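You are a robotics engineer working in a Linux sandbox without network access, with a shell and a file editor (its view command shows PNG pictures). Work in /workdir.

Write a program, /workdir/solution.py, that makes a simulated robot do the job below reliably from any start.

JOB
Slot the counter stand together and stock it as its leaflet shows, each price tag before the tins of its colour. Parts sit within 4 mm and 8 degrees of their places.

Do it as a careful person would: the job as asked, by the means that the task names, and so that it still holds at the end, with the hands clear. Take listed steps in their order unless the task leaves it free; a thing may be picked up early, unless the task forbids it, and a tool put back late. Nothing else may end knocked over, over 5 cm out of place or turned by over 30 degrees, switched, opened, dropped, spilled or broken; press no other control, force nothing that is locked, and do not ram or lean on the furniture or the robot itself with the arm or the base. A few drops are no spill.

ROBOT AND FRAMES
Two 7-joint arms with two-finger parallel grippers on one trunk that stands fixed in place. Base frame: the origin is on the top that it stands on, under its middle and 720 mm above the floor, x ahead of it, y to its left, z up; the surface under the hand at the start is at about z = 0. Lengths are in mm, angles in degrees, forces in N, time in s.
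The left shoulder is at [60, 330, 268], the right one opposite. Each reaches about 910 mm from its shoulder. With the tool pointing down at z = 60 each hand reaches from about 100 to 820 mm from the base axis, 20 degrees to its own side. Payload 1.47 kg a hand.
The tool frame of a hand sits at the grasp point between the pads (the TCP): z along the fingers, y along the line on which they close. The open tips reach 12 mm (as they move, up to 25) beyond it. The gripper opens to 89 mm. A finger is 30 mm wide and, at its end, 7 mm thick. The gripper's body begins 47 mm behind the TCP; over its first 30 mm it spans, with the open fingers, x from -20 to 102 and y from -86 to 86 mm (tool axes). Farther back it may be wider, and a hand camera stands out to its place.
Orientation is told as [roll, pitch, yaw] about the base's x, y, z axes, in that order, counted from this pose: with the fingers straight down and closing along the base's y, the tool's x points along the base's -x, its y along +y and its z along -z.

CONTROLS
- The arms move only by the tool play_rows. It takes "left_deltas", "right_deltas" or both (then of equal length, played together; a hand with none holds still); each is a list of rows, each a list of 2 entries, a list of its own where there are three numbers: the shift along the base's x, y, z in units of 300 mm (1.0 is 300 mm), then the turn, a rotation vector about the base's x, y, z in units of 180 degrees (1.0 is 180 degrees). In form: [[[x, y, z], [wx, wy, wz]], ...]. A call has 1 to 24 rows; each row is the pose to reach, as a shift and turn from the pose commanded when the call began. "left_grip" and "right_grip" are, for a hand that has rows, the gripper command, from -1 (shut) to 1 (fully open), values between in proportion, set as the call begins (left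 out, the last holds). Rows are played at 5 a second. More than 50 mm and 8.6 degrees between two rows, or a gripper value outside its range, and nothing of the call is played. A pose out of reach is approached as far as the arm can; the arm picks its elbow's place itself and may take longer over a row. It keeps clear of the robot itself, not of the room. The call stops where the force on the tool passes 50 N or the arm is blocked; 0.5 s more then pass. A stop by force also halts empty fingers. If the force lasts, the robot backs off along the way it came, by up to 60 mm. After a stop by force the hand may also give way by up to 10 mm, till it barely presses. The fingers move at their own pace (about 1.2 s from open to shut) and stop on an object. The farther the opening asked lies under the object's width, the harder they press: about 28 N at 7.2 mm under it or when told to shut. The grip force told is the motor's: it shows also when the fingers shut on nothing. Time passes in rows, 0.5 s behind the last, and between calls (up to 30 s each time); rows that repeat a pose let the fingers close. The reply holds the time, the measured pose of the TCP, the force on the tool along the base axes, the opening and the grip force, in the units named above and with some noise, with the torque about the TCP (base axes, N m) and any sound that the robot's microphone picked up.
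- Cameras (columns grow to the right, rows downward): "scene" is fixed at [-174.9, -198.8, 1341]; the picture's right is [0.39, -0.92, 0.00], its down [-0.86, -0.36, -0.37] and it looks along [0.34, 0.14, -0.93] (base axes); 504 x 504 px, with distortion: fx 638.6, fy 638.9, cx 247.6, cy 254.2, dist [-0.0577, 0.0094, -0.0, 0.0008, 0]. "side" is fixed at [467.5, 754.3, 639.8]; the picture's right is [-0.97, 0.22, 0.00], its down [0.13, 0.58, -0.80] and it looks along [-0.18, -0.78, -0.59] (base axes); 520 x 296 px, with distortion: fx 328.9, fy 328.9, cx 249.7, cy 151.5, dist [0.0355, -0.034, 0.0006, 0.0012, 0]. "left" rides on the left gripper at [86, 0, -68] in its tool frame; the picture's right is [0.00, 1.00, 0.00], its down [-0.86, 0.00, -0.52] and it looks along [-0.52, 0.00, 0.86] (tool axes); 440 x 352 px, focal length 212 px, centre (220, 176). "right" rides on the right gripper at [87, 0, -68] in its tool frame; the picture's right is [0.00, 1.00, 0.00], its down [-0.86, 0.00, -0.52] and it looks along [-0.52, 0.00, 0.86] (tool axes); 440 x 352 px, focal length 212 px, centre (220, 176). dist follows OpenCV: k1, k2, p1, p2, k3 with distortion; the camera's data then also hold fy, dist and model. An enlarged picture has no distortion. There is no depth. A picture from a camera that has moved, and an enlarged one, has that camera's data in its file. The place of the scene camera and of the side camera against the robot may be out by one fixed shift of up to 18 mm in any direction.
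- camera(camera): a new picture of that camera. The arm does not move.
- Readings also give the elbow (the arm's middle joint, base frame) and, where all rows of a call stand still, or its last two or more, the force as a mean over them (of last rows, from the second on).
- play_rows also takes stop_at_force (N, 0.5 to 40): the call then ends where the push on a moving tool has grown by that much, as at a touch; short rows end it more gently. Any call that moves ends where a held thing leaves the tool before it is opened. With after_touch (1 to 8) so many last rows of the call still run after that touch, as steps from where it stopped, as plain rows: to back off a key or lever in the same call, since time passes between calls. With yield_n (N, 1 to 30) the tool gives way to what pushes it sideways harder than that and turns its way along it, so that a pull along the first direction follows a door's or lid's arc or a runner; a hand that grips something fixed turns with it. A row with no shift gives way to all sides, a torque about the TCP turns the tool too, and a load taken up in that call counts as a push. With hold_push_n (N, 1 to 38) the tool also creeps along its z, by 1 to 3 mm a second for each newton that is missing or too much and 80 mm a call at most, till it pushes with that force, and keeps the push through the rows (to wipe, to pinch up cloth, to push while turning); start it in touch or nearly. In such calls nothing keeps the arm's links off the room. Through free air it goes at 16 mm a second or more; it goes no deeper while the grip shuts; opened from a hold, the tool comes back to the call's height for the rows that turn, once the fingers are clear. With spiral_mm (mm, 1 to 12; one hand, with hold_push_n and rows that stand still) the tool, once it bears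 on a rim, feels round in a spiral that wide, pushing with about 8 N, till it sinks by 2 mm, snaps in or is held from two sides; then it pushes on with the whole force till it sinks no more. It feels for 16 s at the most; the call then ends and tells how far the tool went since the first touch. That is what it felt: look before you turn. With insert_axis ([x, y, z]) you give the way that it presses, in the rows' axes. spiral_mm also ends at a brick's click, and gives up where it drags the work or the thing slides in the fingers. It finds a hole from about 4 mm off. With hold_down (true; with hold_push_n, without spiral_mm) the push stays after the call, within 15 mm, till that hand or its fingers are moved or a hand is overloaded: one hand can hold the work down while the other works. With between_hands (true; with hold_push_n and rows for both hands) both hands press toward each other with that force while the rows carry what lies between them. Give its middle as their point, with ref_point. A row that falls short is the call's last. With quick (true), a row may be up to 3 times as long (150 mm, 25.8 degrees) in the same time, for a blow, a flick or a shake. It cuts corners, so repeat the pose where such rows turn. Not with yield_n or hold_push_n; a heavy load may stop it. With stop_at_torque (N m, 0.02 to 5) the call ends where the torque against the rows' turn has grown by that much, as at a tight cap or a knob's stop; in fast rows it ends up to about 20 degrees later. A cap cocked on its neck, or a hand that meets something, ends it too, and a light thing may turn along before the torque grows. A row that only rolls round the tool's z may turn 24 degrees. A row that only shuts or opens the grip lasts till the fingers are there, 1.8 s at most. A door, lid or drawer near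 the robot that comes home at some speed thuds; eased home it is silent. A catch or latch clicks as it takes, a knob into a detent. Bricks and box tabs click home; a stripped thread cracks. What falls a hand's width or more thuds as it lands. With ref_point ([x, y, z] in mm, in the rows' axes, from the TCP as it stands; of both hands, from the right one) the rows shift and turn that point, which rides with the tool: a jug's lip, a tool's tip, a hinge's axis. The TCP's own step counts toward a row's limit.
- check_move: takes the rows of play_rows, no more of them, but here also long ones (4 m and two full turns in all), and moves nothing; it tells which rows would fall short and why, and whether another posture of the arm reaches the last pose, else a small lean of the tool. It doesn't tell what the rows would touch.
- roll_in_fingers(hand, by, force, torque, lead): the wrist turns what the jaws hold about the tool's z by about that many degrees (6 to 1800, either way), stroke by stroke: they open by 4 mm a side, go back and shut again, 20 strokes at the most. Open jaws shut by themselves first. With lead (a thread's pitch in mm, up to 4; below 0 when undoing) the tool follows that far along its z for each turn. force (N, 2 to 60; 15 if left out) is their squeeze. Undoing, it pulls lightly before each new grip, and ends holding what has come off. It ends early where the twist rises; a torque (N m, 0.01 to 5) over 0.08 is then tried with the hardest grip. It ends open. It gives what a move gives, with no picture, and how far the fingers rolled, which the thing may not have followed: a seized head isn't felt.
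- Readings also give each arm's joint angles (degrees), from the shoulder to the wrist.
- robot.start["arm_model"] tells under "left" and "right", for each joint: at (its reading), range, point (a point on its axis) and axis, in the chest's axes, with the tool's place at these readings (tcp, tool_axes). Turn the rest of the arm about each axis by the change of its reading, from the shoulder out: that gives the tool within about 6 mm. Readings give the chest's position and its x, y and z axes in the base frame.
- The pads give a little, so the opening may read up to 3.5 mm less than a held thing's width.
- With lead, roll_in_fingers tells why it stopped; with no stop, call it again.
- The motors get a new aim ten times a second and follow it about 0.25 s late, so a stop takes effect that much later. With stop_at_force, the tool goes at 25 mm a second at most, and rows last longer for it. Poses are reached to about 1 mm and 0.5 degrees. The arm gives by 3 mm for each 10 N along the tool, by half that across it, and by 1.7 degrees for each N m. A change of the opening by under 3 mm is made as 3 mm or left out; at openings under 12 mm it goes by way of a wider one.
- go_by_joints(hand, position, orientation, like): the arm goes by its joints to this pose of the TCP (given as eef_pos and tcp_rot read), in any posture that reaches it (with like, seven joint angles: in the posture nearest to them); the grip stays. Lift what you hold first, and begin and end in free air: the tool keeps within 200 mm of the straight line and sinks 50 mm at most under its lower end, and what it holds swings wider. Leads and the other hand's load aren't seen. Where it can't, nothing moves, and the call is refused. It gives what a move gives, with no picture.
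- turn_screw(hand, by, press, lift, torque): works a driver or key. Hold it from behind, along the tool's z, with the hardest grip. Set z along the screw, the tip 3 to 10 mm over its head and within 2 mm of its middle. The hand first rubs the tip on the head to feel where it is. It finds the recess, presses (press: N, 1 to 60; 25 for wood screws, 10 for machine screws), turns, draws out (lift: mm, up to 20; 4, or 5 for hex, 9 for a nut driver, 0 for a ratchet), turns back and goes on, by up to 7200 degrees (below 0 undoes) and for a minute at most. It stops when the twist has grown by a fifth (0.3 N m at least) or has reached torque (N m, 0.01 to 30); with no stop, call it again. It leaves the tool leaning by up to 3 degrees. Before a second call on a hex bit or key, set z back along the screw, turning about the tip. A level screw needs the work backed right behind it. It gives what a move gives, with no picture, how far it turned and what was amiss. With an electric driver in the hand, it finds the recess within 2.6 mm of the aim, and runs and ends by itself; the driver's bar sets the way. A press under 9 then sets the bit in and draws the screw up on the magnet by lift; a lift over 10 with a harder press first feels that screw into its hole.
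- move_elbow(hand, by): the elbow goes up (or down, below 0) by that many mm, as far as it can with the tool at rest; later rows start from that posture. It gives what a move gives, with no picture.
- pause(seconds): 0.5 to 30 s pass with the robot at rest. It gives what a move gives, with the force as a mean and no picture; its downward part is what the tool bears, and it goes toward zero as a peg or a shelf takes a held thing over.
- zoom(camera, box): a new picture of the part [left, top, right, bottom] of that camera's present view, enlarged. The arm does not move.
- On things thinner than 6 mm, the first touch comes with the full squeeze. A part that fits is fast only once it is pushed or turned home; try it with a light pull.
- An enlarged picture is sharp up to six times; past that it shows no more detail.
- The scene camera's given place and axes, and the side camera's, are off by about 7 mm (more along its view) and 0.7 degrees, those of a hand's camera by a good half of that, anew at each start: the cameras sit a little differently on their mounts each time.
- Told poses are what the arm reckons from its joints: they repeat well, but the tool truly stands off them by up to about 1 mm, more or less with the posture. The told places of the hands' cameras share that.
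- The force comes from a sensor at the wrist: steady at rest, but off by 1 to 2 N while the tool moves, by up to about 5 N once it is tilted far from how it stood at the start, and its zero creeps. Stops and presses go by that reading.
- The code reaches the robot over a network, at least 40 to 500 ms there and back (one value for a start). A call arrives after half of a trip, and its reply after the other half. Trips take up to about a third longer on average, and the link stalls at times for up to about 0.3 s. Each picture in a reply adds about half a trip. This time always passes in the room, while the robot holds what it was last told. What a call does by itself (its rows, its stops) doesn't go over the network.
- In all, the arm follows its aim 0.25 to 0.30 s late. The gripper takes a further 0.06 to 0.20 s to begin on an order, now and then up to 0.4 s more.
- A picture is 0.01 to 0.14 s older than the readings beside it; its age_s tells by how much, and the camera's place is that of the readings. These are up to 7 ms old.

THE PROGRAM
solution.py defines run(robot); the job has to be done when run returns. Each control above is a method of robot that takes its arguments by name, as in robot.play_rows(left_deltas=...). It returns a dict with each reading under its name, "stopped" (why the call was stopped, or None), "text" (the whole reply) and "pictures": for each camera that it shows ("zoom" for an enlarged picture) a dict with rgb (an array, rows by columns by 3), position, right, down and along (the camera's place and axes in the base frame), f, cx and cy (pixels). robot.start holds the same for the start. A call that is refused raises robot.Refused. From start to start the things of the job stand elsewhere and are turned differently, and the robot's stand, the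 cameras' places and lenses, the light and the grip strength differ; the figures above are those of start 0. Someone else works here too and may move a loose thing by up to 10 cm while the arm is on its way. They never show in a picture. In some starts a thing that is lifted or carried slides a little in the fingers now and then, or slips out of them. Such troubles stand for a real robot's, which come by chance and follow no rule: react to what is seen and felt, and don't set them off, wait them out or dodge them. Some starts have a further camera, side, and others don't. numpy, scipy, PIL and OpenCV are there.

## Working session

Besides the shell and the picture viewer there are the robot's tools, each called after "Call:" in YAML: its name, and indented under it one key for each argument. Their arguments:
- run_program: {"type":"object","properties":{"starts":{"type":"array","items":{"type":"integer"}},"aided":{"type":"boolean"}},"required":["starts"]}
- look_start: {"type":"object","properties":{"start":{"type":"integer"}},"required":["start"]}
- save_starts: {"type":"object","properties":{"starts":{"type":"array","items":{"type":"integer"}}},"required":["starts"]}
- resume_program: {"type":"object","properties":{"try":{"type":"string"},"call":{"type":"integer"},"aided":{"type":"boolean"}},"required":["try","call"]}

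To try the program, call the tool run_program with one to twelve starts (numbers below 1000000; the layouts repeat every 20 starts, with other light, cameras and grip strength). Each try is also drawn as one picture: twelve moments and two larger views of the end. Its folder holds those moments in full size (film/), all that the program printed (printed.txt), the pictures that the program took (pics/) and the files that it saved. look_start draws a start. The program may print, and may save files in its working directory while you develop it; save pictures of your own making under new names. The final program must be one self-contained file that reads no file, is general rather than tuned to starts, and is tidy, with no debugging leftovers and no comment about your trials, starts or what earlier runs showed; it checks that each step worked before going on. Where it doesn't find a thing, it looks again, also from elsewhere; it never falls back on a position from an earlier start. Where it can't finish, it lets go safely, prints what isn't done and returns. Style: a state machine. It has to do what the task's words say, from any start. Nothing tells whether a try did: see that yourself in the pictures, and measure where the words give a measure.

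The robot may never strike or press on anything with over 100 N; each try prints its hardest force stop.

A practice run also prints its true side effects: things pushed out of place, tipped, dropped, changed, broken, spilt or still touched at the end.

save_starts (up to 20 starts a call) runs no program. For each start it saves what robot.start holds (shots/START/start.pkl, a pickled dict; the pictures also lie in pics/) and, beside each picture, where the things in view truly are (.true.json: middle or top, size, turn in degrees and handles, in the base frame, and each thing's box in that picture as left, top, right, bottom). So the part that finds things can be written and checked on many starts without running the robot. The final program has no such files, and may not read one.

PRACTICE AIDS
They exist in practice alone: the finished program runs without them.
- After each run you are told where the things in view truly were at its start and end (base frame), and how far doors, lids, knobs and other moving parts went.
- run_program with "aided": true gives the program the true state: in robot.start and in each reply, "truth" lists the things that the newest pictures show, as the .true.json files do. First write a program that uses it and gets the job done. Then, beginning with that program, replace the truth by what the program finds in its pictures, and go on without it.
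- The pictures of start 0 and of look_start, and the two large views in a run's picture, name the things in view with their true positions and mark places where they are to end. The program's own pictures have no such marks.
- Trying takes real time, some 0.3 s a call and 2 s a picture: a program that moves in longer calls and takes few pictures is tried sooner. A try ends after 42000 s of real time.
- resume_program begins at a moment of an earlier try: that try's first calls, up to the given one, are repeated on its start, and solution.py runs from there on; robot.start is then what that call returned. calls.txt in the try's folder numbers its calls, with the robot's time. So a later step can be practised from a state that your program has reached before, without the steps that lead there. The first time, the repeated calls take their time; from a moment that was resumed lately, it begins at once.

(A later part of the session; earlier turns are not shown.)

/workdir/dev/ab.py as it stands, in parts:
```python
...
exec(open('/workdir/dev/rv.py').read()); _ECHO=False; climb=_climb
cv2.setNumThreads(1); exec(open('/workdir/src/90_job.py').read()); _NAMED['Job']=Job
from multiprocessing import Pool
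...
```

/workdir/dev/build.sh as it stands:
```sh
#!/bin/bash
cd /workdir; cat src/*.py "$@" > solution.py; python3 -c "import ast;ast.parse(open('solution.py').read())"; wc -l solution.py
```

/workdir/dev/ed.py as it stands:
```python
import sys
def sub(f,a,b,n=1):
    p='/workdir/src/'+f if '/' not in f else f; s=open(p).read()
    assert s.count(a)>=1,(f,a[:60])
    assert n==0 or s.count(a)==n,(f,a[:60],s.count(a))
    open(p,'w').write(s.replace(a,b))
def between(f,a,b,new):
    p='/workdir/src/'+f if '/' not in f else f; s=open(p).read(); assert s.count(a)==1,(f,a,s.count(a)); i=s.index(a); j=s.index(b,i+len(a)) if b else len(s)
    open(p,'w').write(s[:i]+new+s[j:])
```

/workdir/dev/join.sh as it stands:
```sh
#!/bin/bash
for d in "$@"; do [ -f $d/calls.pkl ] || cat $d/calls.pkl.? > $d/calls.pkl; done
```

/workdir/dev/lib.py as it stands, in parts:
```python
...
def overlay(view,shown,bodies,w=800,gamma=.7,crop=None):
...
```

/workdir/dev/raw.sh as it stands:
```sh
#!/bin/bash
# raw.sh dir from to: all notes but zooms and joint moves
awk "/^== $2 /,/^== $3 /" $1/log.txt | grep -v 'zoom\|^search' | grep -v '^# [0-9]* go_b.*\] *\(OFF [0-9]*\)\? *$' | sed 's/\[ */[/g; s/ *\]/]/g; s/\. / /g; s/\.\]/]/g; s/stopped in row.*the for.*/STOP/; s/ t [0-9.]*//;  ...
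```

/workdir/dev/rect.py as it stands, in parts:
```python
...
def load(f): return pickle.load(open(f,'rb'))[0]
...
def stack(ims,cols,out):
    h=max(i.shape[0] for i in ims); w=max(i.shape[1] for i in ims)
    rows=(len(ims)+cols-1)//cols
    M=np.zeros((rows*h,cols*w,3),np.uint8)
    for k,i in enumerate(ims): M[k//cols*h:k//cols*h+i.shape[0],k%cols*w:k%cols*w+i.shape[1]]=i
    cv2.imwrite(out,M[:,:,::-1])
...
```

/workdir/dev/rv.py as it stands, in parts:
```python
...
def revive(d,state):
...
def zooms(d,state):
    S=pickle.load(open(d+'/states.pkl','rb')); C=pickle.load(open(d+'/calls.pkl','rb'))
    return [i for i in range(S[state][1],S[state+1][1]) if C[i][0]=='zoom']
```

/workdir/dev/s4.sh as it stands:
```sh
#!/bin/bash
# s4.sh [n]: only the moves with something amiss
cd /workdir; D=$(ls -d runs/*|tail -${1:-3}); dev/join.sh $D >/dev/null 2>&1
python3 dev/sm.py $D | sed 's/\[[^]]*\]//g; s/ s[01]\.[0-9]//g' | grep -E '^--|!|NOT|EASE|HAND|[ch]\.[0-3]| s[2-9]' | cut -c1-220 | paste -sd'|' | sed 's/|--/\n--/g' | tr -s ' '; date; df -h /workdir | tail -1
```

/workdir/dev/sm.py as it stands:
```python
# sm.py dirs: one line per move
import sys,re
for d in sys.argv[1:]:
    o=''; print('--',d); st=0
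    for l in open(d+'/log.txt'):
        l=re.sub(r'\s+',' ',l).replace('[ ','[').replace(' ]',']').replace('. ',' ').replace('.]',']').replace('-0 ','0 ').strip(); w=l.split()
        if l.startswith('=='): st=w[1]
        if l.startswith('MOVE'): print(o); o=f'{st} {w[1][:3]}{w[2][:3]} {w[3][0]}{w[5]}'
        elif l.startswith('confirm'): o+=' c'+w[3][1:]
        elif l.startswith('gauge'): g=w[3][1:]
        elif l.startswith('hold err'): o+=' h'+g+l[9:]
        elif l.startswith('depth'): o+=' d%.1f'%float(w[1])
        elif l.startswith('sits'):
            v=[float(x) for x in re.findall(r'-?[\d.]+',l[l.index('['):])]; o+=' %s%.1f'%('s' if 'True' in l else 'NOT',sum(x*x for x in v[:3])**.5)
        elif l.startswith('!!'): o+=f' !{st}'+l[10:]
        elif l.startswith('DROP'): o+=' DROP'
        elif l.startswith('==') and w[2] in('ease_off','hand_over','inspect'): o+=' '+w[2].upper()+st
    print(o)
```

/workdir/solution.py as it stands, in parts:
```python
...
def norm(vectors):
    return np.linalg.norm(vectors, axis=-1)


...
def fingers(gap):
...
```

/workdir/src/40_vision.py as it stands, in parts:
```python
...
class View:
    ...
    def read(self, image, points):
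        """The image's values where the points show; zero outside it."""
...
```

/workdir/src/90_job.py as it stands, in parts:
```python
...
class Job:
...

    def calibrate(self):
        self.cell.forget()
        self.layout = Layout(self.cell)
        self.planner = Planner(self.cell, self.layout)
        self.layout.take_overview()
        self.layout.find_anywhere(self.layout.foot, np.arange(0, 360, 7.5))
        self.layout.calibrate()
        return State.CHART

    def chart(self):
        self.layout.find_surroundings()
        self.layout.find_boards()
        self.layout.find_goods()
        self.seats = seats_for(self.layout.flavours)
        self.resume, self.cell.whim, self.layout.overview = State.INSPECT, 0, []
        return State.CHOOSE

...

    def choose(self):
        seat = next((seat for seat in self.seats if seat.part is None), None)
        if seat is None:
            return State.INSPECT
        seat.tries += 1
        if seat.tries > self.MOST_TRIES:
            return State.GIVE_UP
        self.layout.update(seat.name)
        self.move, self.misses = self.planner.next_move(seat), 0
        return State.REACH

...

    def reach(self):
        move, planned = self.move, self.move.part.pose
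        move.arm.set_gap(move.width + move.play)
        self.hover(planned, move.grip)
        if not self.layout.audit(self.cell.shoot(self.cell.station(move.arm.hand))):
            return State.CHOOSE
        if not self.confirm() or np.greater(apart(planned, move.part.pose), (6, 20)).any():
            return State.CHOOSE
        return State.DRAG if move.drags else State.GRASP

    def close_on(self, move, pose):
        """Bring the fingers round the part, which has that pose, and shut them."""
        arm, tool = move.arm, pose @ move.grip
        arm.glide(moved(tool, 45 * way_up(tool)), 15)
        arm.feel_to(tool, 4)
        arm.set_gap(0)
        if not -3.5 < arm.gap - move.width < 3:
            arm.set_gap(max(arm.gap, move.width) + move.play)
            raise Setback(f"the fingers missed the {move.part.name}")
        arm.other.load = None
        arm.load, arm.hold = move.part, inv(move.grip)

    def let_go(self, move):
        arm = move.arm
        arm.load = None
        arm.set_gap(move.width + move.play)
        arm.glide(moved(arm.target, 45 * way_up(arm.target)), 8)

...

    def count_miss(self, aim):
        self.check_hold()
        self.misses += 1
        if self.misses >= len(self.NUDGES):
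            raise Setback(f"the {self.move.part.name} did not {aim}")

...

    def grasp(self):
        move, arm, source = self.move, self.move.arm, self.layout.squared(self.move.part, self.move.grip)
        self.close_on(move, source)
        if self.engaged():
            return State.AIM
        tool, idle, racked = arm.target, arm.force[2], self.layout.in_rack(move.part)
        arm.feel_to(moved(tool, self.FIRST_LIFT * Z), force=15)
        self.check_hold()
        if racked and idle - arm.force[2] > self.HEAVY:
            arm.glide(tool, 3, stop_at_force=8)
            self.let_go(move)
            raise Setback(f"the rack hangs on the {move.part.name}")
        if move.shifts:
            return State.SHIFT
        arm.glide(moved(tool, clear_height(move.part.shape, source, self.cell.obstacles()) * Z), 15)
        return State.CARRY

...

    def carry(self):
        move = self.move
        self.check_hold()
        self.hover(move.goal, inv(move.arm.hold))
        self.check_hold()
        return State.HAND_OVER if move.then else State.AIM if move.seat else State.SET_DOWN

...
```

Call:
run_program:
  starts: [200,201,203]

```text
start 200: the program ran to its end; ended at 1614 s after 885 calls; force stops 0; side effects: none; picture: runs/056_start200/film.png
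truly, at the start (base frame, mm): stand foot middle [317.0, -1.0, 27.0], turned -88.0 degrees; sloping side board middle [318.0, 286.0, 65.0], turned -89.0 degrees; sloping side board middle [362.0, 287.0, 65.0], turned -89.0 degrees; low front board middle [230.0, 285.0, 28.0], turned -89.0 degrees; middle board middle [274.0, 286.0, 32.0], turned -89.0 degrees; header board middle [406.0, 288.0, 86.0], turned -89.0 degrees; strawberry price tag middle [216.0, -348.0, 26.0], turned -91.0 degrees; strawberry wafer tin middle [284.0, -273.0, 52.0], turned -91.0 degrees; strawberry wafer tin middle [358.0, -350.0, 52.0], turned -91.0 degrees; pandan price tag middle [218.0, -196.0, 26.0], turned -91.0 degrees; pandan wafer tin middle [283.0, -349.0, 52.0], turned -91.0 degrees; pandan wafer tin middle [360.0, -198.0, 52.0], turned -91.0 degrees; vanilla price tag middle [217.0, -272.0, 26.0], turned -91.0 degrees; vanilla wafer tin middle [285.0, -197.0, 52.0], turned -91.0 degrees; vanilla wafer tin middle [359.0, -274.0, 52.0], turned -91.0 degrees; strawberry wafer multipack middle [501.0, -406.0, 257.0], turned 87.0 degrees
truly, at the end (base frame, mm): stand foot middle [317.0, -1.0, 27.0], turned -88.0 degrees; sloping side board middle [313.0, 103.0, 69.0], turned 2.0 degrees; sloping side board middle [321.0, -107.0, 69.0], turned 2.0 degrees; low front board middle [251.0, -4.0, 48.0], turned -88.0 degrees; middle board middle [317.0, -2.0, 74.0], turned -88.0 degrees; header board middle [383.0, 0.0, 138.0], turned -88.0 degrees; strawberry price tag middle [248.0, 58.0, 60.0], turned -88.0 degrees; strawberry wafer tin middle [347.0, 61.0, 93.0], turned -107.0 degrees; strawberry wafer tin middle [281.0, 60.0, 60.0], turned -71.0 degrees; pandan price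 tag middle [251.0, -3.0, 60.0], turned -88.0 degrees; pandan wafer tin middle [284.0, -3.0, 60.0], turned -89.0 degrees; pandan wafer tin middle [349.0, 0.0, 93.0], turned -88.0 degrees; vanilla price tag middle [253.0, -65.0, 60.0], turned -88.0 degrees; vanilla wafer tin middle [352.0, -62.0, 93.0], turned -88.0 degrees; vanilla wafer tin middle [286.0, -65.0, 60.0], turned -88.0 degrees; left full carton flap middle [234.0, -705.0, 402.0], turned to 243.0 degrees (shut 0.0, open 190.0)
truly, parts that move: left full carton flap turns from 0 (shut) to 190 (open) degrees: 243 at the start, 243 to 243 on the way, 243 at the end
Setback: go_by_joints was refused: it found no way there; nothing moved.
The stand is built and stocked.

start 201: the program ran to its end; ended at 1705 s after 945 calls; force stops 0; side effects: none; picture: runs/056_start201/film.png
truly, at the start (base frame, mm): stand foot middle [252.0, 29.0, 27.0], turned 172.0 degrees; sloping side board middle [315.0, 290.0, 65.0], turned -90.0 degrees; sloping side board middle [359.0, 290.0, 65.0], turned -90.0 degrees; low front board middle [227.0, 290.0, 28.0], turned -90.0 degrees; middle board middle [271.0, 290.0, 32.0], turned -90.0 degrees; header board middle [403.0, 290.0, 86.0], turned -90.0 degrees; strawberry price tag middle [220.0, -356.0, 26.0], turned -90.0 degrees; strawberry wafer tin middle [287.0, -280.0, 52.0], turned -90.0 degrees; strawberry wafer tin middle [362.0, -356.0, 52.0], turned -90.0 degrees; pandan price tag middle [344.0, -151.0, 14.0], turned -10.0 degrees; pandan wafer tin middle [287.0, -356.0, 52.0], turned -90.0 degrees; pandan wafer tin middle [362.0, -204.0, 52.0], turned -90.0 degrees; vanilla price tag middle [220.0, -280.0, 26.0], turned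 -90.0 degrees; vanilla wafer tin middle [287.0, -204.0, 52.0], turned -90.0 degrees; vanilla wafer tin middle [362.0, -280.0, 52.0], turned -90.0 degrees; counter stand leaflet middle [573.0, 155.0, 133.0], turned -81.0 degrees
truly, at the end (base frame, mm): stand foot middle [252.0, 29.0, 27.0], turned 172.0 degrees; sloping side board middle [356.0, 15.0, 69.0], turned -98.0 degrees; sloping side board middle [148.0, 43.0, 69.0], turned -98.0 degrees; low front board middle [261.0, 95.0, 48.0], turned 172.0 degrees; middle board middle [252.0, 29.0, 74.0], turned 172.0 degrees; header board middle [243.0, -36.0, 138.0], turned 172.0 degrees; strawberry price tag middle [323.0, 86.0, 60.0], turned 173.0 degrees; strawberry wafer tin middle [309.0, -12.0, 93.0], turned 172.0 degrees; strawberry wafer tin middle [318.0, 53.0, 60.0], turned -169.0 degrees; pandan price tag middle [261.0, 95.0, 60.0], turned 173.0 degrees; pandan wafer tin middle [257.0, 61.0, 60.0], turned -170.0 degrees; pandan wafer tin middle [247.0, -4.0, 93.0], turned 173.0 degrees; vanilla price tag middle [200.0, 103.0, 60.0], turned 172.0 degrees; vanilla wafer tin middle [186.0, 4.0, 93.0], turned 173.0 degrees; vanilla wafer tin middle [196.0, 70.0, 60.0], turned 172.0 degrees; strawberry wafer multipack middle [501.0, -406.0, 257.0], turned 87.0 degrees
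Setback: the right arm has no free way.
The stand is built and stocked.

start 203: the program ran to its end; ended at 1635 s after 841 calls; force stops 0; side effects: none; picture: runs/056_start203/film.png
truly, at the start (base frame, mm): stand foot middle [295.0, -32.0, 27.0], turned 13.0 degrees; sloping side board middle [315.0, 240.0, 65.0], turned -90.0 degrees; sloping side board middle [359.0, 240.0, 65.0], turned -90.0 degrees; low front board middle [227.0, 240.0, 28.0], turned -90.0 degrees; middle board middle [271.0, 240.0, 32.0], turned -90.0 degrees; header board middle [403.0, 240.0, 86.0], turned -90.0 degrees; strawberry price tag middle [220.0, -406.0, 26.0], turned -90.0 degrees; strawberry wafer tin middle [287.0, -330.0, 52.0], turned -90.0 degrees; strawberry wafer tin middle [362.0, -406.0, 52.0], turned -90.0 degrees; pandan price tag middle [220.0, -254.0, 26.0], turned -90.0 degrees; pandan wafer tin middle [287.0, -406.0, 52.0], turned -90.0 degrees; pandan wafer tin middle [362.0, -254.0, 52.0], turned -90.0 degrees; vanilla price tag middle [295.0, -188.0, 5.0], turned -178.0 degrees; vanilla wafer tin middle [287.0, -254.0, 52.0], turned -90.0 degrees; vanilla wafer tin middle [362.0, -330.0, 52.0], turned -90.0 degrees; left full carton flap middle [234.0, -755.0, 402.0], turned to 243.0 degrees (shut 0.0, open 190.0)
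truly, at the end (base frame, mm): stand foot middle [295.0, -32.0, 27.0], turned 13.0 degrees; sloping side board middle [194.0, -55.0, 69.0], turned 103.0 degrees; sloping side board middle [399.0, -8.0, 69.0], turned 103.0 degrees; low front board middle [311.0, -96.0, 48.0], turned 13.0 degrees; middle board middle [296.0, -32.0, 74.0], turned 13.0 degrees; header board middle [282.0, 33.0, 138.0], turned 13.0 degrees; strawberry price tag middle [250.0, -110.0, 60.0], turned 13.0 degrees; strawberry wafer tin middle [229.0, -14.0, 93.0], turned 12.0 degrees; strawberry wafer tin middle [243.0, -77.0, 60.0], turned -5.0 degrees; pandan price tag middle [311.0, -96.0, 60.0], turned -167.0 degrees; pandan wafer tin middle [304.0, -64.0, 60.0], turned -5.0 degrees; pandan wafer tin middle [289.0, -1.0, 93.0], turned 13.0 degrees; vanilla price tag middle [371.0, -82.0, 60.0], turned -167.0 degrees; vanilla wafer tin middle [349.0, 14.0, 93.0], turned 13.0 degrees; vanilla wafer tin middle [364.0, -50.0, 60.0], turned 85.0 degrees; left full carton flap middle [234.0, -755.0, 402.0], turned to 243.0 degrees (shut 0.0, open 190.0)
truly, parts that move: left full carton flap turns from 0 (shut) to 190 (open) degrees: 243 at the start, 243 to 243 on the way, 243 at the end; cardboard liner flap turns from 0 (shut) to 93 (open) degrees: 93 at the start, 93 to 93 on the way, 93 at the end
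The stand is built and stocked.
```

```bash
cd /workdir && dev/s4.sh
```

```text
-- runs/056_start200|55 strtag r67 c.85 !58 go_by_joints was refused: it found no way there; nothing moved h.71 d0.3
-- runs/056_start201|64 pantag r70 c.69 !67 the right arm has no free way d-1.5 c.68 c.69
-- runs/056_start203|19 sidboa l51 c.69 h.77 d-0.1 NOT2.8|54 froboa r46 c.72 h.69 d2.0 s2.4|113 pantin r89 c.74 h.36 d0.1|122 vantin l84 c.67 h.37 d0.3
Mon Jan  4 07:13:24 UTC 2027
/dev/vda        252G  6.3G   75G   8% /
```

```bash
cd /workdir && cat > /tmp/a.py <<'E'
exec(open('/workdir/dev/rv.py').read())
d='runs/056_start200'
job,cell,lay,V=revive(d,3)
z=zooms(d,2); print(z)
S=pickle.load(open(d+'/states.pkl','rb')); z2=zooms(d,len(S)-2); print(z2)
stack([overlay(V[i],[],[],620,gamma=1) for i in z[:2]+z2[1:3]],2,'/workdir/my/m.png')
E
python3 /tmp/a.py; python3 -c "
import json,glob
f=sorted(glob.glob('/workdir/shots/0/pics/*scene*.true.json'))[0]
d=json.load(open(f)); d=d if isinstance(d,list) else d.get('things',d)
print([x for x in d if 'tin' in str(x)][:1], [x for x in d if 'foot' in str(x)][:1])"
```

```text
[86, 89, 90, 91, 92, 95, 96, 97, 98, 107, 108, 109, 110, 118, 119, 120, 121]
[866, 869, 870, 871, 872, 875, 876, 877, 878]
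[{'name': 'strawberry wafer tin', 'centre': [284.0, -273.0, 52.0], 'size': [45.0, 45.0, 95.0], 'yaw': -91.0, 'tilt': 0, 'foot_top_z': [4.0, 99.0], 'box': [338, 281, 366, 314]}] [{'name': 'stand foot', 'centre': [317.0, -1.0, 27.0], 'size': [250.0, 176.0, 53.0], 'yaw': -88.0, 'tilt': 0, 'foot_top_z': [0.0, 53.0], 'box': [172, 195, 303, 301]}]
```

View /workdir/my/m.png

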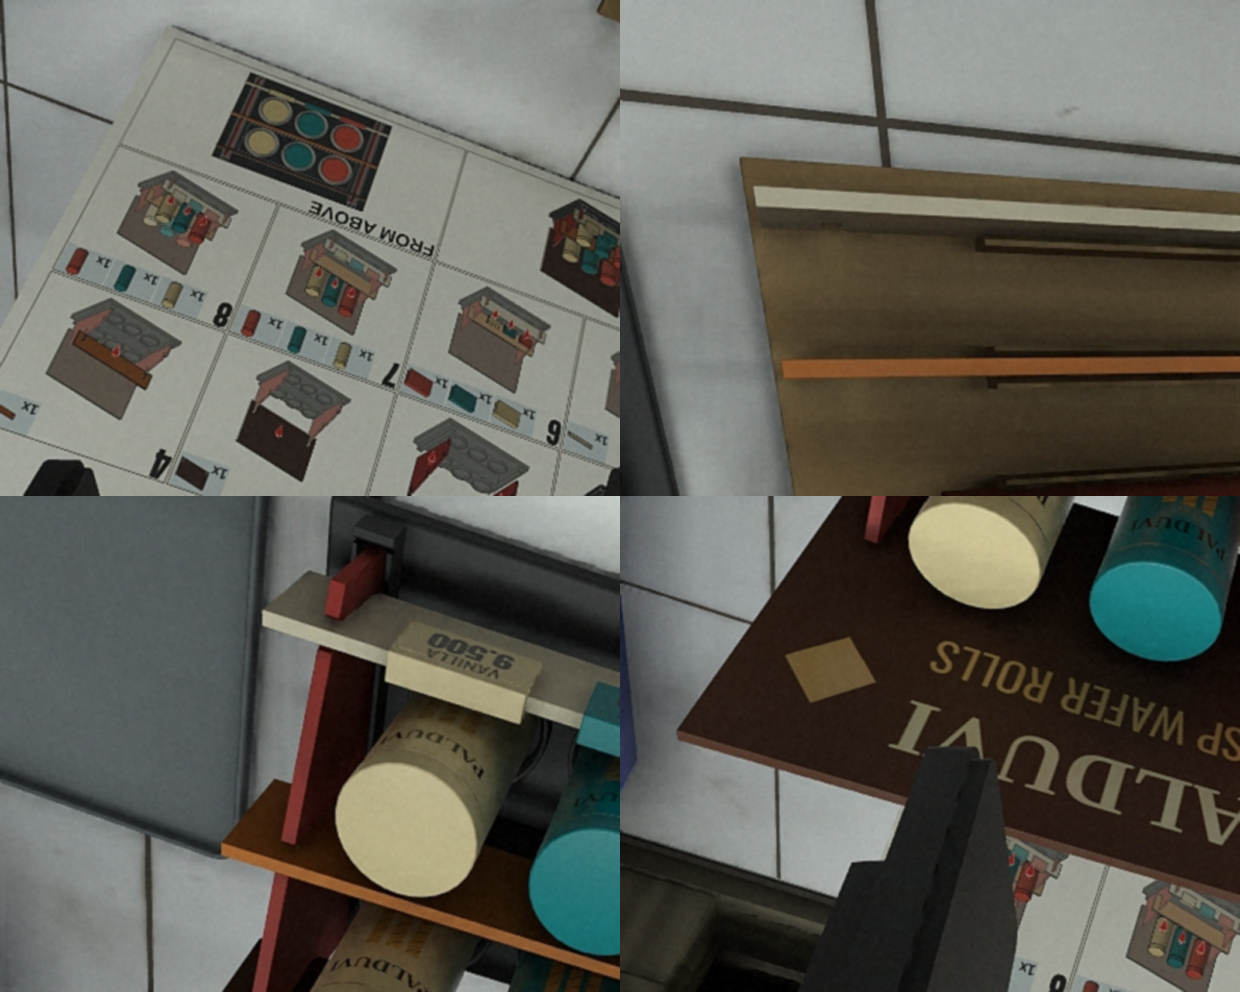

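Call:
run_program:
  starts: [204,205,207]

```text
start 204: the program ran to its end; ended at 1619 s after 807 calls; force stops 0; side effects: none; picture: runs/057_start204/film.png
truly, at the start (base frame, mm): stand foot middle [244.0, 16.0, 27.0], turned 15.0 degrees; sloping side board middle [315.0, 290.0, 65.0], turned -90.0 degrees; sloping side board middle [359.0, 290.0, 65.0], turned -90.0 degrees; low front board middle [227.0, 290.0, 28.0], turned -90.0 degrees; middle board middle [271.0, 290.0, 32.0], turned -90.0 degrees; header board middle [403.0, 290.0, 86.0], turned -90.0 degrees; strawberry price tag middle [220.0, -356.0, 26.0], turned -90.0 degrees; strawberry wafer tin middle [287.0, -280.0, 52.0], turned -90.0 degrees; strawberry wafer tin middle [362.0, -356.0, 52.0], turned -90.0 degrees; pandan price tag middle [297.0, -137.0, 5.0], turned -154.0 degrees; pandan wafer tin middle [275.0, -370.0, 52.0], turned -101.0 degrees; pandan wafer tin middle [362.0, -204.0, 52.0], turned -90.0 degrees; vanilla price tag middle [220.0, -280.0, 26.0], turned -90.0 degrees; vanilla wafer tin middle [287.0, -204.0, 52.0], turned -90.0 degrees; vanilla wafer tin middle [362.0, -280.0, 52.0], turned -90.0 degrees; strawberry wafer multipack middle [501.0, -406.0, 257.0], turned 87.0 degrees
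truly, at the end (base frame, mm): stand foot middle [245.0, 14.0, 27.0], turned 14.0 degrees; sloping side board middle [143.0, -11.0, 69.0], turned 104.0 degrees; sloping side board middle [347.0, 39.0, 69.0], turned 104.0 degrees; low front board middle [261.0, -50.0, 48.0], turned 14.0 degrees; middle board middle [245.0, 14.0, 74.0], turned 14.0 degrees; header board middle [229.0, 78.0, 138.0], turned 14.0 degrees; strawberry price tag middle [201.0, -65.0, 60.0], turned 14.0 degrees; strawberry wafer tin middle [178.0, 30.0, 93.0], turned 13.0 degrees; strawberry wafer tin middle [193.0, -33.0, 60.0], turned 50.0 degrees; pandan price tag middle [260.0, -50.0, 60.0], turned -166.0 degrees; pandan wafer tin middle [253.0, -17.0, 60.0], turned -14.0 degrees; pandan wafer tin middle [238.0, 45.0, 93.0], turned 14.0 degrees; vanilla price tag middle [321.0, -35.0, 60.0], turned 14.0 degrees; vanilla wafer tin middle [297.0, 60.0, 93.0], turned 50.0 degrees; vanilla wafer tin middle [313.0, -3.0, 60.0], turned 14.0 degrees; strawberry wafer multipack middle [501.0, -406.0, 257.0], turned 87.0 degrees
truly, parts that move: cardboard liner flap turns from 0 (shut) to 93 (open) degrees: 93 at the start, 93 to 93 on the way, 93 at the end
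The stand is built and stocked.

start 205: the program ran to its end; ended at 2152 s after 1076 calls; force stops 0; side effects: none; picture: runs/057_start205/film.png
truly, at the start (base frame, mm): stand foot middle [271.0, -100.0, 27.0], turned 150.0 degrees; sloping side board middle [315.0, 201.0, 65.0], turned -86.0 degrees; sloping side board middle [359.0, 204.0, 65.0], turned -86.0 degrees; low front board middle [228.0, 196.0, 28.0], turned -86.0 degrees; middle board middle [272.0, 199.0, 32.0], turned -86.0 degrees; header board middle [403.0, 207.0, 86.0], turned -86.0 degrees; strawberry price tag middle [207.0, -452.0, 26.0], turned -92.0 degrees; strawberry wafer tin middle [277.0, -379.0, 52.0], turned -92.0 degrees; strawberry wafer tin middle [349.0, -458.0, 52.0], turned -92.0 degrees; pandan price tag middle [213.0, -300.0, 26.0], turned -92.0 degrees; pandan wafer tin middle [274.0, -455.0, 52.0], turned -92.0 degrees; pandan wafer tin middle [355.0, -306.0, 52.0], turned -92.0 degrees; vanilla price tag middle [233.0, -392.0, 18.0], turned 100.0 degrees; vanilla wafer tin middle [291.0, -285.0, 52.0], turned 93.0 degrees; vanilla wafer tin middle [352.0, -382.0, 52.0], turned -92.0 degrees; strawberry wafer multipack middle [501.0, -506.0, 257.0], turned 87.0 degrees
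truly, at the end (base frame, mm): stand foot middle [271.0, -100.0, 27.0], turned 150.0 degrees; sloping side board middle [362.0, -152.0, 69.0], turned -120.0 degrees; sloping side board middle [180.0, -48.0, 69.0], turned -120.0 degrees; low front board middle [304.0, -43.0, 48.0], turned 150.0 degrees; middle board middle [271.0, -100.0, 74.0], turned 150.0 degrees; header board middle [237.0, -157.0, 138.0], turned 150.0 degrees; strawberry price tag middle [358.0, -74.0, 60.0], turned 150.0 degrees; strawberry wafer tin middle [308.0, -160.0, 93.0], turned 148.0 degrees; strawberry wafer tin middle [341.0, -103.0, 60.0], turned 148.0 degrees; pandan price tag middle [304.0, -43.0, 60.0], turned 150.0 degrees; pandan wafer tin middle [287.0, -72.0, 60.0], turned 141.0 degrees; pandan wafer tin middle [254.0, -129.0, 93.0], turned 148.0 degrees; vanilla price tag middle [250.0, -12.0, 60.0], turned 150.0 degrees; vanilla wafer tin middle [201.0, -98.0, 93.0], turned -26.0 degrees; vanilla wafer tin middle [234.0, -41.0, 60.0], turned 127.0 degrees; left full carton flap middle [234.0, -805.0, 402.0], turned to 243.0 degrees (shut 0.0, open 190.0)
truly, parts that move: left full carton flap turns from 0 (shut) to 190 (open) degrees: 243 at the start, 243 to 243 on the way, 243 at the end; cardboard liner flap turns from 0 (shut) to 93 (open) degrees: 93 at the start, 93 to 93 on the way, 93 at the end
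Setback: the left arm did not keep to its way.
Setback: the side board slipped out of the fingers.
Setback: go_by_joints was refused: it found no way there; nothing moved.
Setback: the right arm has no free way.
The stand is built and stocked.

start 207: the program ran to its end; ended at 1632 s after 866 calls; force stops 0; side effects: none; picture: runs/057_start207/film.png
truly, at the start (base frame, mm): stand foot middle [350.0, -34.0, 27.0], turned -91.0 degrees; sloping side board middle [315.0, 240.0, 65.0], turned -90.0 degrees; sloping side board middle [359.0, 240.0, 65.0], turned -90.0 degrees; low front board middle [227.0, 240.0, 28.0], turned -90.0 degrees; middle board middle [271.0, 240.0, 32.0], turned -90.0 degrees; header board middle [403.0, 240.0, 86.0], turned -90.0 degrees; strawberry price tag middle [202.0, -382.0, 26.0], turned -94.0 degrees; strawberry wafer tin middle [274.0, -311.0, 52.0], turned -94.0 degrees; strawberry wafer tin middle [343.0, -392.0, 52.0], turned -94.0 degrees; pandan price tag middle [212.0, -230.0, 26.0], turned -94.0 degrees; pandan wafer tin middle [269.0, -386.0, 52.0], turned -94.0 degrees; pandan wafer tin middle [354.0, -240.0, 52.0], turned -94.0 degrees; vanilla price tag middle [227.0, -358.0, 18.0], turned 88.0 degrees; vanilla wafer tin middle [279.0, -235.0, 52.0], turned -94.0 degrees; vanilla wafer tin middle [349.0, -316.0, 52.0], turned -94.0 degrees; strawberry wafer multipack middle [501.0, -456.0, 257.0], turned 87.0 degrees
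truly, at the end (base frame, mm): stand foot middle [350.0, -34.0, 27.0], turned -91.0 degrees; sloping side board middle [352.0, 71.0, 69.0], turned -1.0 degrees; sloping side board middle [349.0, -139.0, 69.0], turned -1.0 degrees; low front board middle [284.0, -33.0, 48.0], turned -91.0 degrees; middle board middle [350.0, -34.0, 74.0], turned -91.0 degrees; header board middle [417.0, -35.0, 138.0], turned -91.0 degrees; strawberry price tag middle [285.0, 30.0, 60.0], turned 90.0 degrees; strawberry wafer tin middle [318.0, 28.0, 60.0], turned -97.0 degrees; strawberry wafer tin middle [384.0, 27.0, 93.0], turned -131.0 degrees; pandan price tag middle [284.0, -32.0, 60.0], turned -90.0 degrees; pandan wafer tin middle [318.0, -33.0, 60.0], turned -95.0 degrees; pandan wafer tin middle [383.0, -35.0, 93.0], turned -95.0 degrees; vanilla price tag middle [284.0, -95.0, 60.0], turned -90.0 degrees; vanilla wafer tin middle [383.0, -96.0, 93.0], turned -94.0 degrees; vanilla wafer tin middle [317.0, -96.0, 60.0], turned -95.0 degrees; left full carton flap middle [234.0, -755.0, 402.0], turned to 243.0 degrees (shut 0.0, open 190.0)
truly, parts that move: left full carton flap turns from 0 (shut) to 190 (open) degrees: 243 at the start, 243 to 243 on the way, 243 at the end; cardboard liner flap turns from 0 (shut) to 93 (open) degrees: 93 at the start, 93 to 93 on the way, 93 at the end
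The stand is built and stocked.
```

```bash
cd /workdir && dev/s4.sh
```

```text
-- runs/057_start204|19 sidboa l51 c.67 h.71 d-0.3 NOT5.3
-- runs/057_start205|19 sidboa l51 c.68 !22 the left arm did not keep to its way !23 the side board slipped out of the fingers INSPECT25 c.72|26 sidboa l288 c.75 HAND_OVER30 h.74 d-0.5|46 midboa l36 c.59 h.66 EASE_OFF52 h.68 d11.9 EASE_OFF56 h.68 d-0.4|80 pantag l93 !81 go_by_joints was refused: it found no way there; nothing moved INSPECT83|118 pantin l80 c.71 h.38 d0.4|127 vantin l86 c.59 h.36 d0.4|136 strtin r64 c.72 !139 the right arm has no free way h.67 d0.1
-- runs/057_start207| c.54 c.51 c.61 c.47 c.46 c.36|37 midboa r36 c.61 h.58 EASE_OFF43 h.59 d-0.1
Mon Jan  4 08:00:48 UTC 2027
/dev/vda        252G  6.7G   75G   9% /
```

```bash
cd /workdir && f() { echo "-- $1"; dev/raw.sh runs/$1 $2 $3 | grep -v '^== .* \(aim\|lower\|release\|check\)\|gauge' | sed 's/ gap [0-9.]*//' | cut -c1-140; }; f 057_start204 23 28; f 055_start111 23 28; f 057_start205 46 47;  f 057_start205 50 60; f 055_start126 37 38; f 055_start126 41 52
```

```text
-- 057_start204
# 178 l [331.5 97.1 133] [-0.1 0.1 -75.7] F [0.7 0.8 -0.3] 
hold err [1 -0.1 -1.2 0 0 -0.1]
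# 187 l [332.2 95.8 128.5] [0 0.1 -75.7] F [0.8 0.8 -0.9] 
# 188 l [331.8 95.9 118.7] [-0.2 0.1 -75.6] F [0.2 0.2 -0.3] 
== 25 press side board
# 189 l [332 97.2 110] [0 0.1 -75.8] F [0.5 3.4 1.6] STOP
depth -0.32
# 190 l [332 96.3 110] [0 0.1 -75.3] F [1.1 0.5 -0.1] 
# 191 l [331.8 96.1 155.4] [0.1 0 -75.3] F [0.4 0.1 -0.5] 
sits side board False [2.5 1.4 4.5 -1.3 3.2 -0.2]
# 196 l [331 94.9 175.5] [0.1 0 -75.3] F [1.2 0.8 -0.5] 
== 28 choose 
-- 055_start111
# 189 l [261.7 105.5 133.4] [0.2 -0.2 2] F [0.1 -0.1 0] 
hold err [0.2 -0.4 -0.8 0.1 -0.3 -0]
# 197 l [262.1 104.5 128.4] [0.2 -0.2 2] F [0.2 0.3 0.1] 
# 198 l [262 104.6 118.6] [0.2 -0.1 2.1] F [-0.3 0.3 1.2] 
== 25 press side board
# 199 l [261.2 104 109.9] [0.2 -0.2 2] F [-2.7 0 2.5] STOP
depth 0.01
# 200 l [262.1 104.5 109.7] [0.2 -0.2 2.5] F [0 -0.2 0.3] 
# 201 l [262.3 104 155.2] [0.1 -0.2 2.5] F [0.4 0.2 0.1] 
sits side board False [2.4 1.6 4.1 -1.8 2.9 -0.1]
# 206 l [262.9 104 175.3] [0.2 -0.2 2.5] F [0 0 0.4] 
== 28 choose 
-- 057_start205
== 46 choose 
MOVE middle board left cost 36 [271.1 198.5 31 -0.5 0 -86.3] -> middle board grip [0 0 25.6 0 0 0]
== 47 reach middle board
-- 057_start205
# 376 l [270.7 -100.5 152.5] [0 -0.1 150.4] F [0.3 0.5 -0.6] 
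hold err [-1 0.2 1 0.3 0 0.2]
# 386 l [270 -100.4 145.7] [0 -0.1 150.4] F [0.5 0.2 -0.6] 
# 387 l [269.6 -100.3 132.6] [-0.1 -0.1 150.6] F [0.8 -0.2 -2.6] STOP
== 52 ease_off middle board
# 388 l [269.6 -99.9 141.1] [-0.1 -0.7 150] F [0.2 -0.2 -3.6] 
hold err [-0.9 0.2 0.6 0.4 -0.1 0.1]
# 393 l [270.3 -99.3 142] [-0.5 -0.6 149.6] F [-0.7 0.8 -3.6] 
# 394 l [270.1 -100.8 117.2] [-0.4 1 149.6] F [-1.3 1.3 4.5] 
== 55 press middle board
# 395 l [269.5 -100.2 112.5] [-0.5 0.4 149.7] F [0.1 0.9 0.7] STOP
# 396 l [269 -100 110.4] [-0.7 0.2 149.8] F [-0.7 -0.2 -0.6] STOP
depth 11.87
== 56 ease_off middle board
# 397 l [269.7 -99.5 118.4] [-0.5 0.3 150] F [0.5 -1.1 -2.7] 
hold err [-0.9 0.1 1.5 0.4 3.3 0.2]
# 402 l [271.3 -100.4 119.3] [-0.2 -3.2 150] F [0.3 -0.6 -1.5] 
# 403 l [271.5 -100 112.4] [-0.1 -3.7 150] F [0.9 -2.3 0] 
== 59 press middle board
# 404 l [271.3 -100.1 97.2] [-0.2 -4 150] F [-0.9 0.6 2.1] STOP
# 405 l [271.4 -100.2 97.2] [-0.2 -4 150] F [-2.2 1.1 0.9] 
depth -0.38
-- 055_start126
== 37 choose 
MOVE middle board right cost 36 [270.2 289.8 32.2 -0.6 0.1 -89.9] -> middle board grip [0 0 25.6 0 0 0]
== 38 reach middle board
-- 055_start126
# 275 r [266.9 -2.3 153] [0 -0.1 -14.4] F [0.1 0.1 0] 
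hold err [-0.3 0 -1.6 0.2 0.3 0.2]
# 288 r [266.9 -2 147.9] [-0.3 -0.4 -14.4] F [0.2 0.1 -0.4] 
# 289 r [268.5 -1.4 121.5] [-0.2 -0.4 -14.8] F [0.7 0.9 -0.8] STOP
== 43 ease_off middle board
# 290 r [266.6 -2.4 128.2] [-0.3 -1 -14.9] F [0.9 -0.6 -4.1] 
hold err [-0.1 0.1 -1.1 0.2 0.7 0.1]
# 296 r [265.8 -2.2 130.4] [-0.2 -1.2 -14.8] F [2 1.5 -2.1] 
# 297 r [267.6 -2.6 118.6] [0.1 -0.7 -14.4] F [4 -2.2 7.3] 
== 46 ease_off middle board
# 298 r [265.1 -3.6 124.8] [0 -0.6 -14.4] F [0.4 3 -4.1] 
hold err [0.3 -0 -2 0.5 0.7 0.1]
# 303 r [265.3 -3.3 125] [-0.5 -0.6 -14.4] F [-0.4 2.6 -1.4] 
# 304 r [266.5 -3.9 115.7] [-0.4 -0.7 -14.5] F [0.5 1 1.7] 
== 49 press middle board
# 305 r [267.2 -3.5 99.4] [-0.3 -0.9 -14.5] F [2.2 1.3 0.4] STOP
depth -1.82
# 306 r [265.5 -3.2 99.4] [-0.7 -0.6 -14.5] F [-0.1 0 0] 
# 307 r [265.9 -3.5 145.1] [-0.6 -0.6 -14.5] F [-0.2 -0.2 -0.3] 
sits middle board True [0.5 -0.4 -1.3 0 -0.3 0.2]
# 313 r [264.6 -2.4 225.4] [-0.9 -0.3 -14.5] F [-0.1 -0.2 -0.4] 
== 52 choose 
```

```bash
cd /workdir && cat > /tmp/e.py <<'E'
exec(open('/workdir/dev/ed.py').read())
sub('90_job.py','''    def close_on(self, move, pose):''','''    @staticmethod
    def close_on(move, pose):''')
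sub('90_job.py','''    def let_go(self, move):''','''    @staticmethod
    def let_go(move):''')
sub('90_job.py','''    def grasp(self):
''','''    def grasp(self):
        """Take the part and lift it clear, unless it only has to be set right in its seat."""
''')
sub('90_job.py','''    def reach(self):
''','''    def reach(self):
        """Bring the hand over the part, and see that nothing has been moved meanwhile."""
''')
sub('90_job.py','''    def choose(self):
''','''    def choose(self):
        """Plan a move for the first seat that is still empty."""
''')
sub('90_job.py','''    def carry(self):
''','''    def carry(self):
        """Take the part to over its goal, and feel that it is still in the fingers."""
''')
sub('90_job.py','''    def calibrate(self):
''','''    def calibrate(self):
        """Find the stand's foot, and by it how the cameras sit."""
''')
sub('90_job.py','''    def chart(self):
''','''    def chart(self):
        """Read the leaflet, and find the parts and what stands round them."""
''')
sub('90_job.py','''    def count_miss(self, aim):''','''    def count_miss(self, purpose):''')
sub('90_job.py','did not {aim}','did not {purpose}')
E
python3 /tmp/e.py; dev/build.sh; grep -n -i "open(\|pickle\|debug\|trial\|todo\|start [0-9]\|truth\|earlier\|print(" solution.py; grep -c "" solution.py; awk 'length>120' solution.py | wc -l; python3 - <<'E'
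import re
s=open('/workdir/solution.py').read()
print(len(re.findall(r'\n\n\n\n',s)), len(re.findall(r'[^\n]\n\n(def|class|@|# ---)',s)), len(re.findall(r' +\n',s)))
E
cp solution.py dev/final_a.py
```

```text
2703 solution.py
970:def cheapest_way(costs, free, most_trials=150):
973:    for _ in range(most_trials):
2308:                print(f"Setback: {setback}.")
2658:        print("The stand is built and stocked.")
2698:        print("Not done:", ", ".join(left) or "the last look over the stand")
2703
0
0 6 0
```

```bash
cd /workdir && sed -i 's/most_trials/most_ways/' src/50_arm.py && dev/build.sh && python3 - <<'E'
import re
s=open('/workdir/solution.py').read()
print([m[-28:] for m in re.findall(r'[^\n]+\n\n(?:def|class|@|# ---)',s)])
E
cp solution.py dev/final_a.py; md5sum solution.py
```

```text
2703 solution.py
['sform import Rotation\n\n# ---', '---------------- arms\n\nclass', '---------------- cell\n\nclass', '------------------- seats\n\n@', '------------- planner\n\nclass', '------- state machine\n\nclass']
f25b1d689dafcf20795ef921fabfd257  solution.py
```

Call:
run_program:
  starts: [302,310,313]

```text
start 302: the program ran to its end; ended at 1614 s after 851 calls; force stops 0; side effects: none; picture: runs/058_start302/film.png
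truly, at the start (base frame, mm): stand foot middle [221.0, 92.0, 27.0], turned -30.0 degrees; sloping side board middle [266.0, 401.0, 65.0], turned -91.0 degrees; sloping side board middle [310.0, 401.0, 65.0], turned -91.0 degrees; low front board middle [178.0, 403.0, 28.0], turned -91.0 degrees; middle board middle [222.0, 402.0, 32.0], turned -91.0 degrees; header board middle [354.0, 400.0, 86.0], turned -91.0 degrees; strawberry price tag middle [170.0, -256.0, 26.0], turned -90.0 degrees; strawberry wafer tin middle [237.0, -180.0, 52.0], turned -90.0 degrees; strawberry wafer tin middle [312.0, -256.0, 52.0], turned -90.0 degrees; pandan price tag middle [170.0, -104.0, 26.0], turned -90.0 degrees; pandan wafer tin middle [237.0, -256.0, 52.0], turned -90.0 degrees; pandan wafer tin middle [312.0, -104.0, 52.0], turned -90.0 degrees; vanilla price tag middle [170.0, -180.0, 26.0], turned -90.0 degrees; vanilla wafer tin middle [237.0, -104.0, 52.0], turned -90.0 degrees; vanilla wafer tin middle [312.0, -180.0, 52.0], turned -90.0 degrees; strawberry wafer multipack middle [460.0, -303.0, 257.0], turned 84.0 degrees
truly, at the end (base frame, mm): stand foot middle [221.0, 92.0, 27.0], turned -30.0 degrees; sloping side board middle [130.0, 145.0, 69.0], turned 60.0 degrees; sloping side board middle [311.0, 39.0, 69.0], turned 60.0 degrees; low front board middle [188.0, 35.0, 48.0], turned 150.0 degrees; middle board middle [221.0, 92.0, 74.0], turned 150.0 degrees; header board middle [254.0, 149.0, 138.0], turned -31.0 degrees; strawberry price tag middle [134.0, 67.0, 60.0], turned -30.0 degrees; strawberry wafer tin middle [184.0, 152.0, 93.0], turned -35.0 degrees; strawberry wafer tin middle [151.0, 95.0, 60.0], turned 5.0 degrees; pandan price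 tag middle [187.0, 35.0, 60.0], turned -30.0 degrees; pandan wafer tin middle [204.0, 62.0, 60.0], turned -11.0 degrees; pandan wafer tin middle [238.0, 120.0, 93.0], turned -31.0 degrees; vanilla price tag middle [241.0, 4.0, 60.0], turned -31.0 degrees; vanilla wafer tin middle [291.0, 89.0, 93.0], turned -31.0 degrees; vanilla wafer tin middle [258.0, 32.0, 60.0], turned -30.0 degrees; left full carton flap middle [184.0, -605.0, 402.0], turned to 243.0 degrees (shut 0.0, open 190.0)
truly, parts that move: left full carton flap turns from 0 (shut) to 190 (open) degrees: 243 at the start, 243 to 243 on the way, 243 at the end; cardboard liner flap turns from 0 (shut) to 93 (open) degrees: 93 at the start, 93 to 93 on the way, 93 at the end
The stand is built and stocked.

start 310: the program ran to its end; ended at 2173 s after 1153 calls; force stops 0; side effects: none; picture: runs/058_start310/film.png
truly, at the start (base frame, mm): stand foot middle [352.0, 2.0, 27.0], turned -180.0 degrees; sloping side board middle [315.0, 290.0, 65.0], turned -90.0 degrees; sloping side board middle [359.0, 290.0, 65.0], turned -90.0 degrees; low front board middle [227.0, 290.0, 28.0], turned -90.0 degrees; middle board middle [271.0, 290.0, 32.0], turned -90.0 degrees; header board middle [403.0, 290.0, 86.0], turned -90.0 degrees; strawberry price tag middle [204.0, -291.0, 18.0], turned 91.0 degrees; strawberry wafer tin middle [287.0, -280.0, 52.0], turned -90.0 degrees; strawberry wafer tin middle [362.0, -356.0, 52.0], turned -90.0 degrees; pandan price tag middle [306.0, -137.0, 5.0], turned 174.0 degrees; pandan wafer tin middle [287.0, -356.0, 52.0], turned -90.0 degrees; pandan wafer tin middle [362.0, -204.0, 52.0], turned -90.0 degrees; vanilla price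 tag middle [238.0, -292.0, 18.0], turned 91.0 degrees; vanilla wafer tin middle [287.0, -204.0, 52.0], turned -90.0 degrees; vanilla wafer tin middle [362.0, -280.0, 52.0], turned -90.0 degrees; strawberry wafer multipack middle [501.0, -406.0, 257.0], turned 87.0 degrees
truly, at the end (base frame, mm): stand foot middle [352.0, 2.0, 27.0], turned -180.0 degrees; sloping side board middle [456.0, 3.0, 69.0], turned -90.0 degrees; sloping side board middle [247.0, 2.0, 69.0], turned -90.0 degrees; low front board middle [352.0, 68.0, 48.0], turned -180.0 degrees; middle board middle [351.0, 2.0, 74.0], turned -180.0 degrees; header board middle [352.0, -64.0, 138.0], turned -180.0 degrees; strawberry price tag middle [414.0, 69.0, 60.0], turned 0.0 degrees; strawberry wafer tin middle [415.0, -31.0, 93.0], turned 162.0 degrees; strawberry wafer tin middle [415.0, 35.0, 60.0], turned -161.0 degrees; pandan price tag middle [352.0, 68.0, 60.0], turned -179.0 degrees; pandan wafer tin middle [354.0, -31.0, 93.0], turned 145.0 degrees; pandan wafer tin middle [353.0, 35.0, 60.0], turned -180.0 degrees; vanilla price tag middle [290.0, 68.0, 60.0], turned -180.0 degrees; vanilla wafer tin middle [290.0, -32.0, 93.0], turned -179.0 degrees; vanilla wafer tin middle [291.0, 34.0, 60.0], turned -180.0 degrees; strawberry wafer multipack middle [501.0, -406.0, 257.0], turned 87.0 degrees
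truly, parts that move: cardboard liner flap turns from 0 (shut) to 93 (open) degrees: 93 at the start, 93 to 93 on the way, 93 at the end
Setback: go_by_joints was refused: it found no way there; nothing moved.
The stand is built and stocked.

start 313: the program ran to its end; ended at 1553 s after 870 calls; force stops 0; side effects: none; picture: runs/058_start313/film.png
truly, at the start (base frame, mm): stand foot middle [266.0, 106.0, 27.0], turned -147.0 degrees; sloping side board middle [317.0, 396.0, 65.0], turned -90.0 degrees; sloping side board middle [361.0, 396.0, 65.0], turned -90.0 degrees; low front board middle [229.0, 396.0, 28.0], turned -90.0 degrees; middle board middle [273.0, 396.0, 32.0], turned -90.0 degrees; header board middle [405.0, 395.0, 86.0], turned -90.0 degrees; strawberry price tag middle [213.0, -258.0, 26.0], turned -88.0 degrees; strawberry wafer tin middle [277.0, -180.0, 52.0], turned -88.0 degrees; strawberry wafer tin middle [354.0, -254.0, 52.0], turned -88.0 degrees; pandan price tag middle [208.0, -106.0, 26.0], turned -88.0 degrees; pandan wafer tin middle [280.0, -256.0, 52.0], turned -88.0 degrees; pandan wafer tin middle [350.0, -102.0, 52.0], turned -88.0 degrees; vanilla price tag middle [210.0, -182.0, 26.0], turned -88.0 degrees; vanilla wafer tin middle [275.0, -104.0, 52.0], turned -88.0 degrees; vanilla wafer tin middle [352.0, -178.0, 52.0], turned -88.0 degrees; strawberry wafer multipack middle [501.0, -306.0, 257.0], turned 87.0 degrees
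truly, at the end (base frame, mm): stand foot middle [266.0, 107.0, 27.0], turned -148.0 degrees; sloping side board middle [353.0, 162.0, 69.0], turned -58.0 degrees; sloping side board middle [176.0, 50.0, 69.0], turned -58.0 degrees; low front board middle [230.0, 162.0, 48.0], turned -148.0 degrees; middle board middle [265.0, 106.0, 74.0], turned -148.0 degrees; header board middle [300.0, 50.0, 138.0], turned -148.0 degrees; strawberry price tag middle [283.0, 196.0, 60.0], turned -148.0 degrees; strawberry wafer tin middle [336.0, 111.0, 93.0], turned -146.0 degrees; strawberry wafer tin middle [300.0, 168.0, 60.0], turned -127.0 degrees; pandan price tag middle [231.0, 163.0, 60.0], turned -148.0 degrees; pandan wafer tin middle [248.0, 135.0, 60.0], turned -164.0 degrees; pandan wafer tin middle [285.0, 79.0, 93.0], turned -145.0 degrees; vanilla price tag middle [178.0, 129.0, 60.0], turned -148.0 degrees; vanilla wafer tin middle [231.0, 45.0, 93.0], turned -146.0 degrees; vanilla wafer tin middle [196.0, 101.0, 60.0], turned -145.0 degrees; left full carton flap middle [234.0, -605.0, 402.0], turned to 243.0 degrees (shut 0.0, open 190.0)
truly, parts that move: cardboard liner flap turns from 0 (shut) to 93 (open) degrees: 93 at the start, 93 to 93 on the way, 93 at the end; left full carton flap turns from 0 (shut) to 190 (open) degrees: 243 at the start, 243 to 243 on the way, 243 at the end
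The stand is built and stocked.
```

```bash
cd /workdir && md5sum solution.py && ls runs | tail -4 && cat > dev/meas.py <<'E'
# rows: start; foot x y turn; sides, front, middle, header (x y z turn); per flavour tag (x y z turn), tin, tin (x y z)
import sys,numpy as np
for row in open('/workdir/dev/ends.txt').read().strip().split('\n')[-int(sys.argv[1]):]:
    P=[np.array(p.split(),float) for p in row.split(';')]; fx,fy,ft=P[1]; c,s=np.cos(np.radians(ft)),np.sin(np.radians(ft))
    G=[[(-105,0,69),(105,0,69)]]*2+[[(0,-66,48)],[(0,0,74)],[(0,66,137.5)]]
    for x in(-62,0,62): G+=[[(x,-66,59.5)]]+[[(x,33,92.5),(x,-33,59.5)]]*2
    E=[];T=[];used=set()
    for k,(p,g) in enumerate(zip(P[2:],G)):
        q=np.array([c*(p[0]-fx)+s*(p[1]-fy),-s*(p[0]-fx)+c*(p[1]-fy),p[2]]); d=np.linalg.norm(q-g,axis=1); E.append(d.min()); used.add(g[d.argmin()])
        if len(p)>3: T.append(abs((p[3]-ft-90+180)%360-180) if k<2 else abs((p[3]-ft+90)%180-90))
    print(int(P[0][0]),'seats',len(used),'worst mm %.1f'%max(E),'worst deg',max(T))
E
cat > dev/ends.txt <<'E'
302;221 92 -30;130 145 69 60;311 39 69 60;188 35 48 150;221 92 74 150;254 149 138 -31;134 67 60 -30;184 152 93;151 95 60;187 35 60 -30;204 62 60;238 120 93;241 4 60 -31;291 89 93;258 32 60
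310;352 2 -180;456 3 69 -90;247 2 69 -90;352 68 48 -180;351 2 74 -180;352 -64 138 -180;414 69 60 0;415 -31 93;415 35 60;352 68 60 -179;354 -31 93;353 35 60;290 68 60 -180;290 -32 93;291 34 60
313;266 107 -148;353 162 69 -58;176 50 69 -58;230 162 48 -148;265 106 74 -148;300 50 138 -148;283 196 60 -148;336 111 93;300 168 60;231 163 60 -148;248 135 60;285 79 93;178 129 60 -148;231 45 93;196 101 60
E
python3 dev/meas.py 3
```

```text
f25b1d689dafcf20795ef921fabfd257  solution.py
057_start207
058_start302
058_start310
058_start313
302 seats 14 worst mm 1.6 worst deg 1.0
310 seats 14 worst mm 2.1 worst deg 1.0
313 seats 14 worst mm 2.1 worst deg 0.0
```

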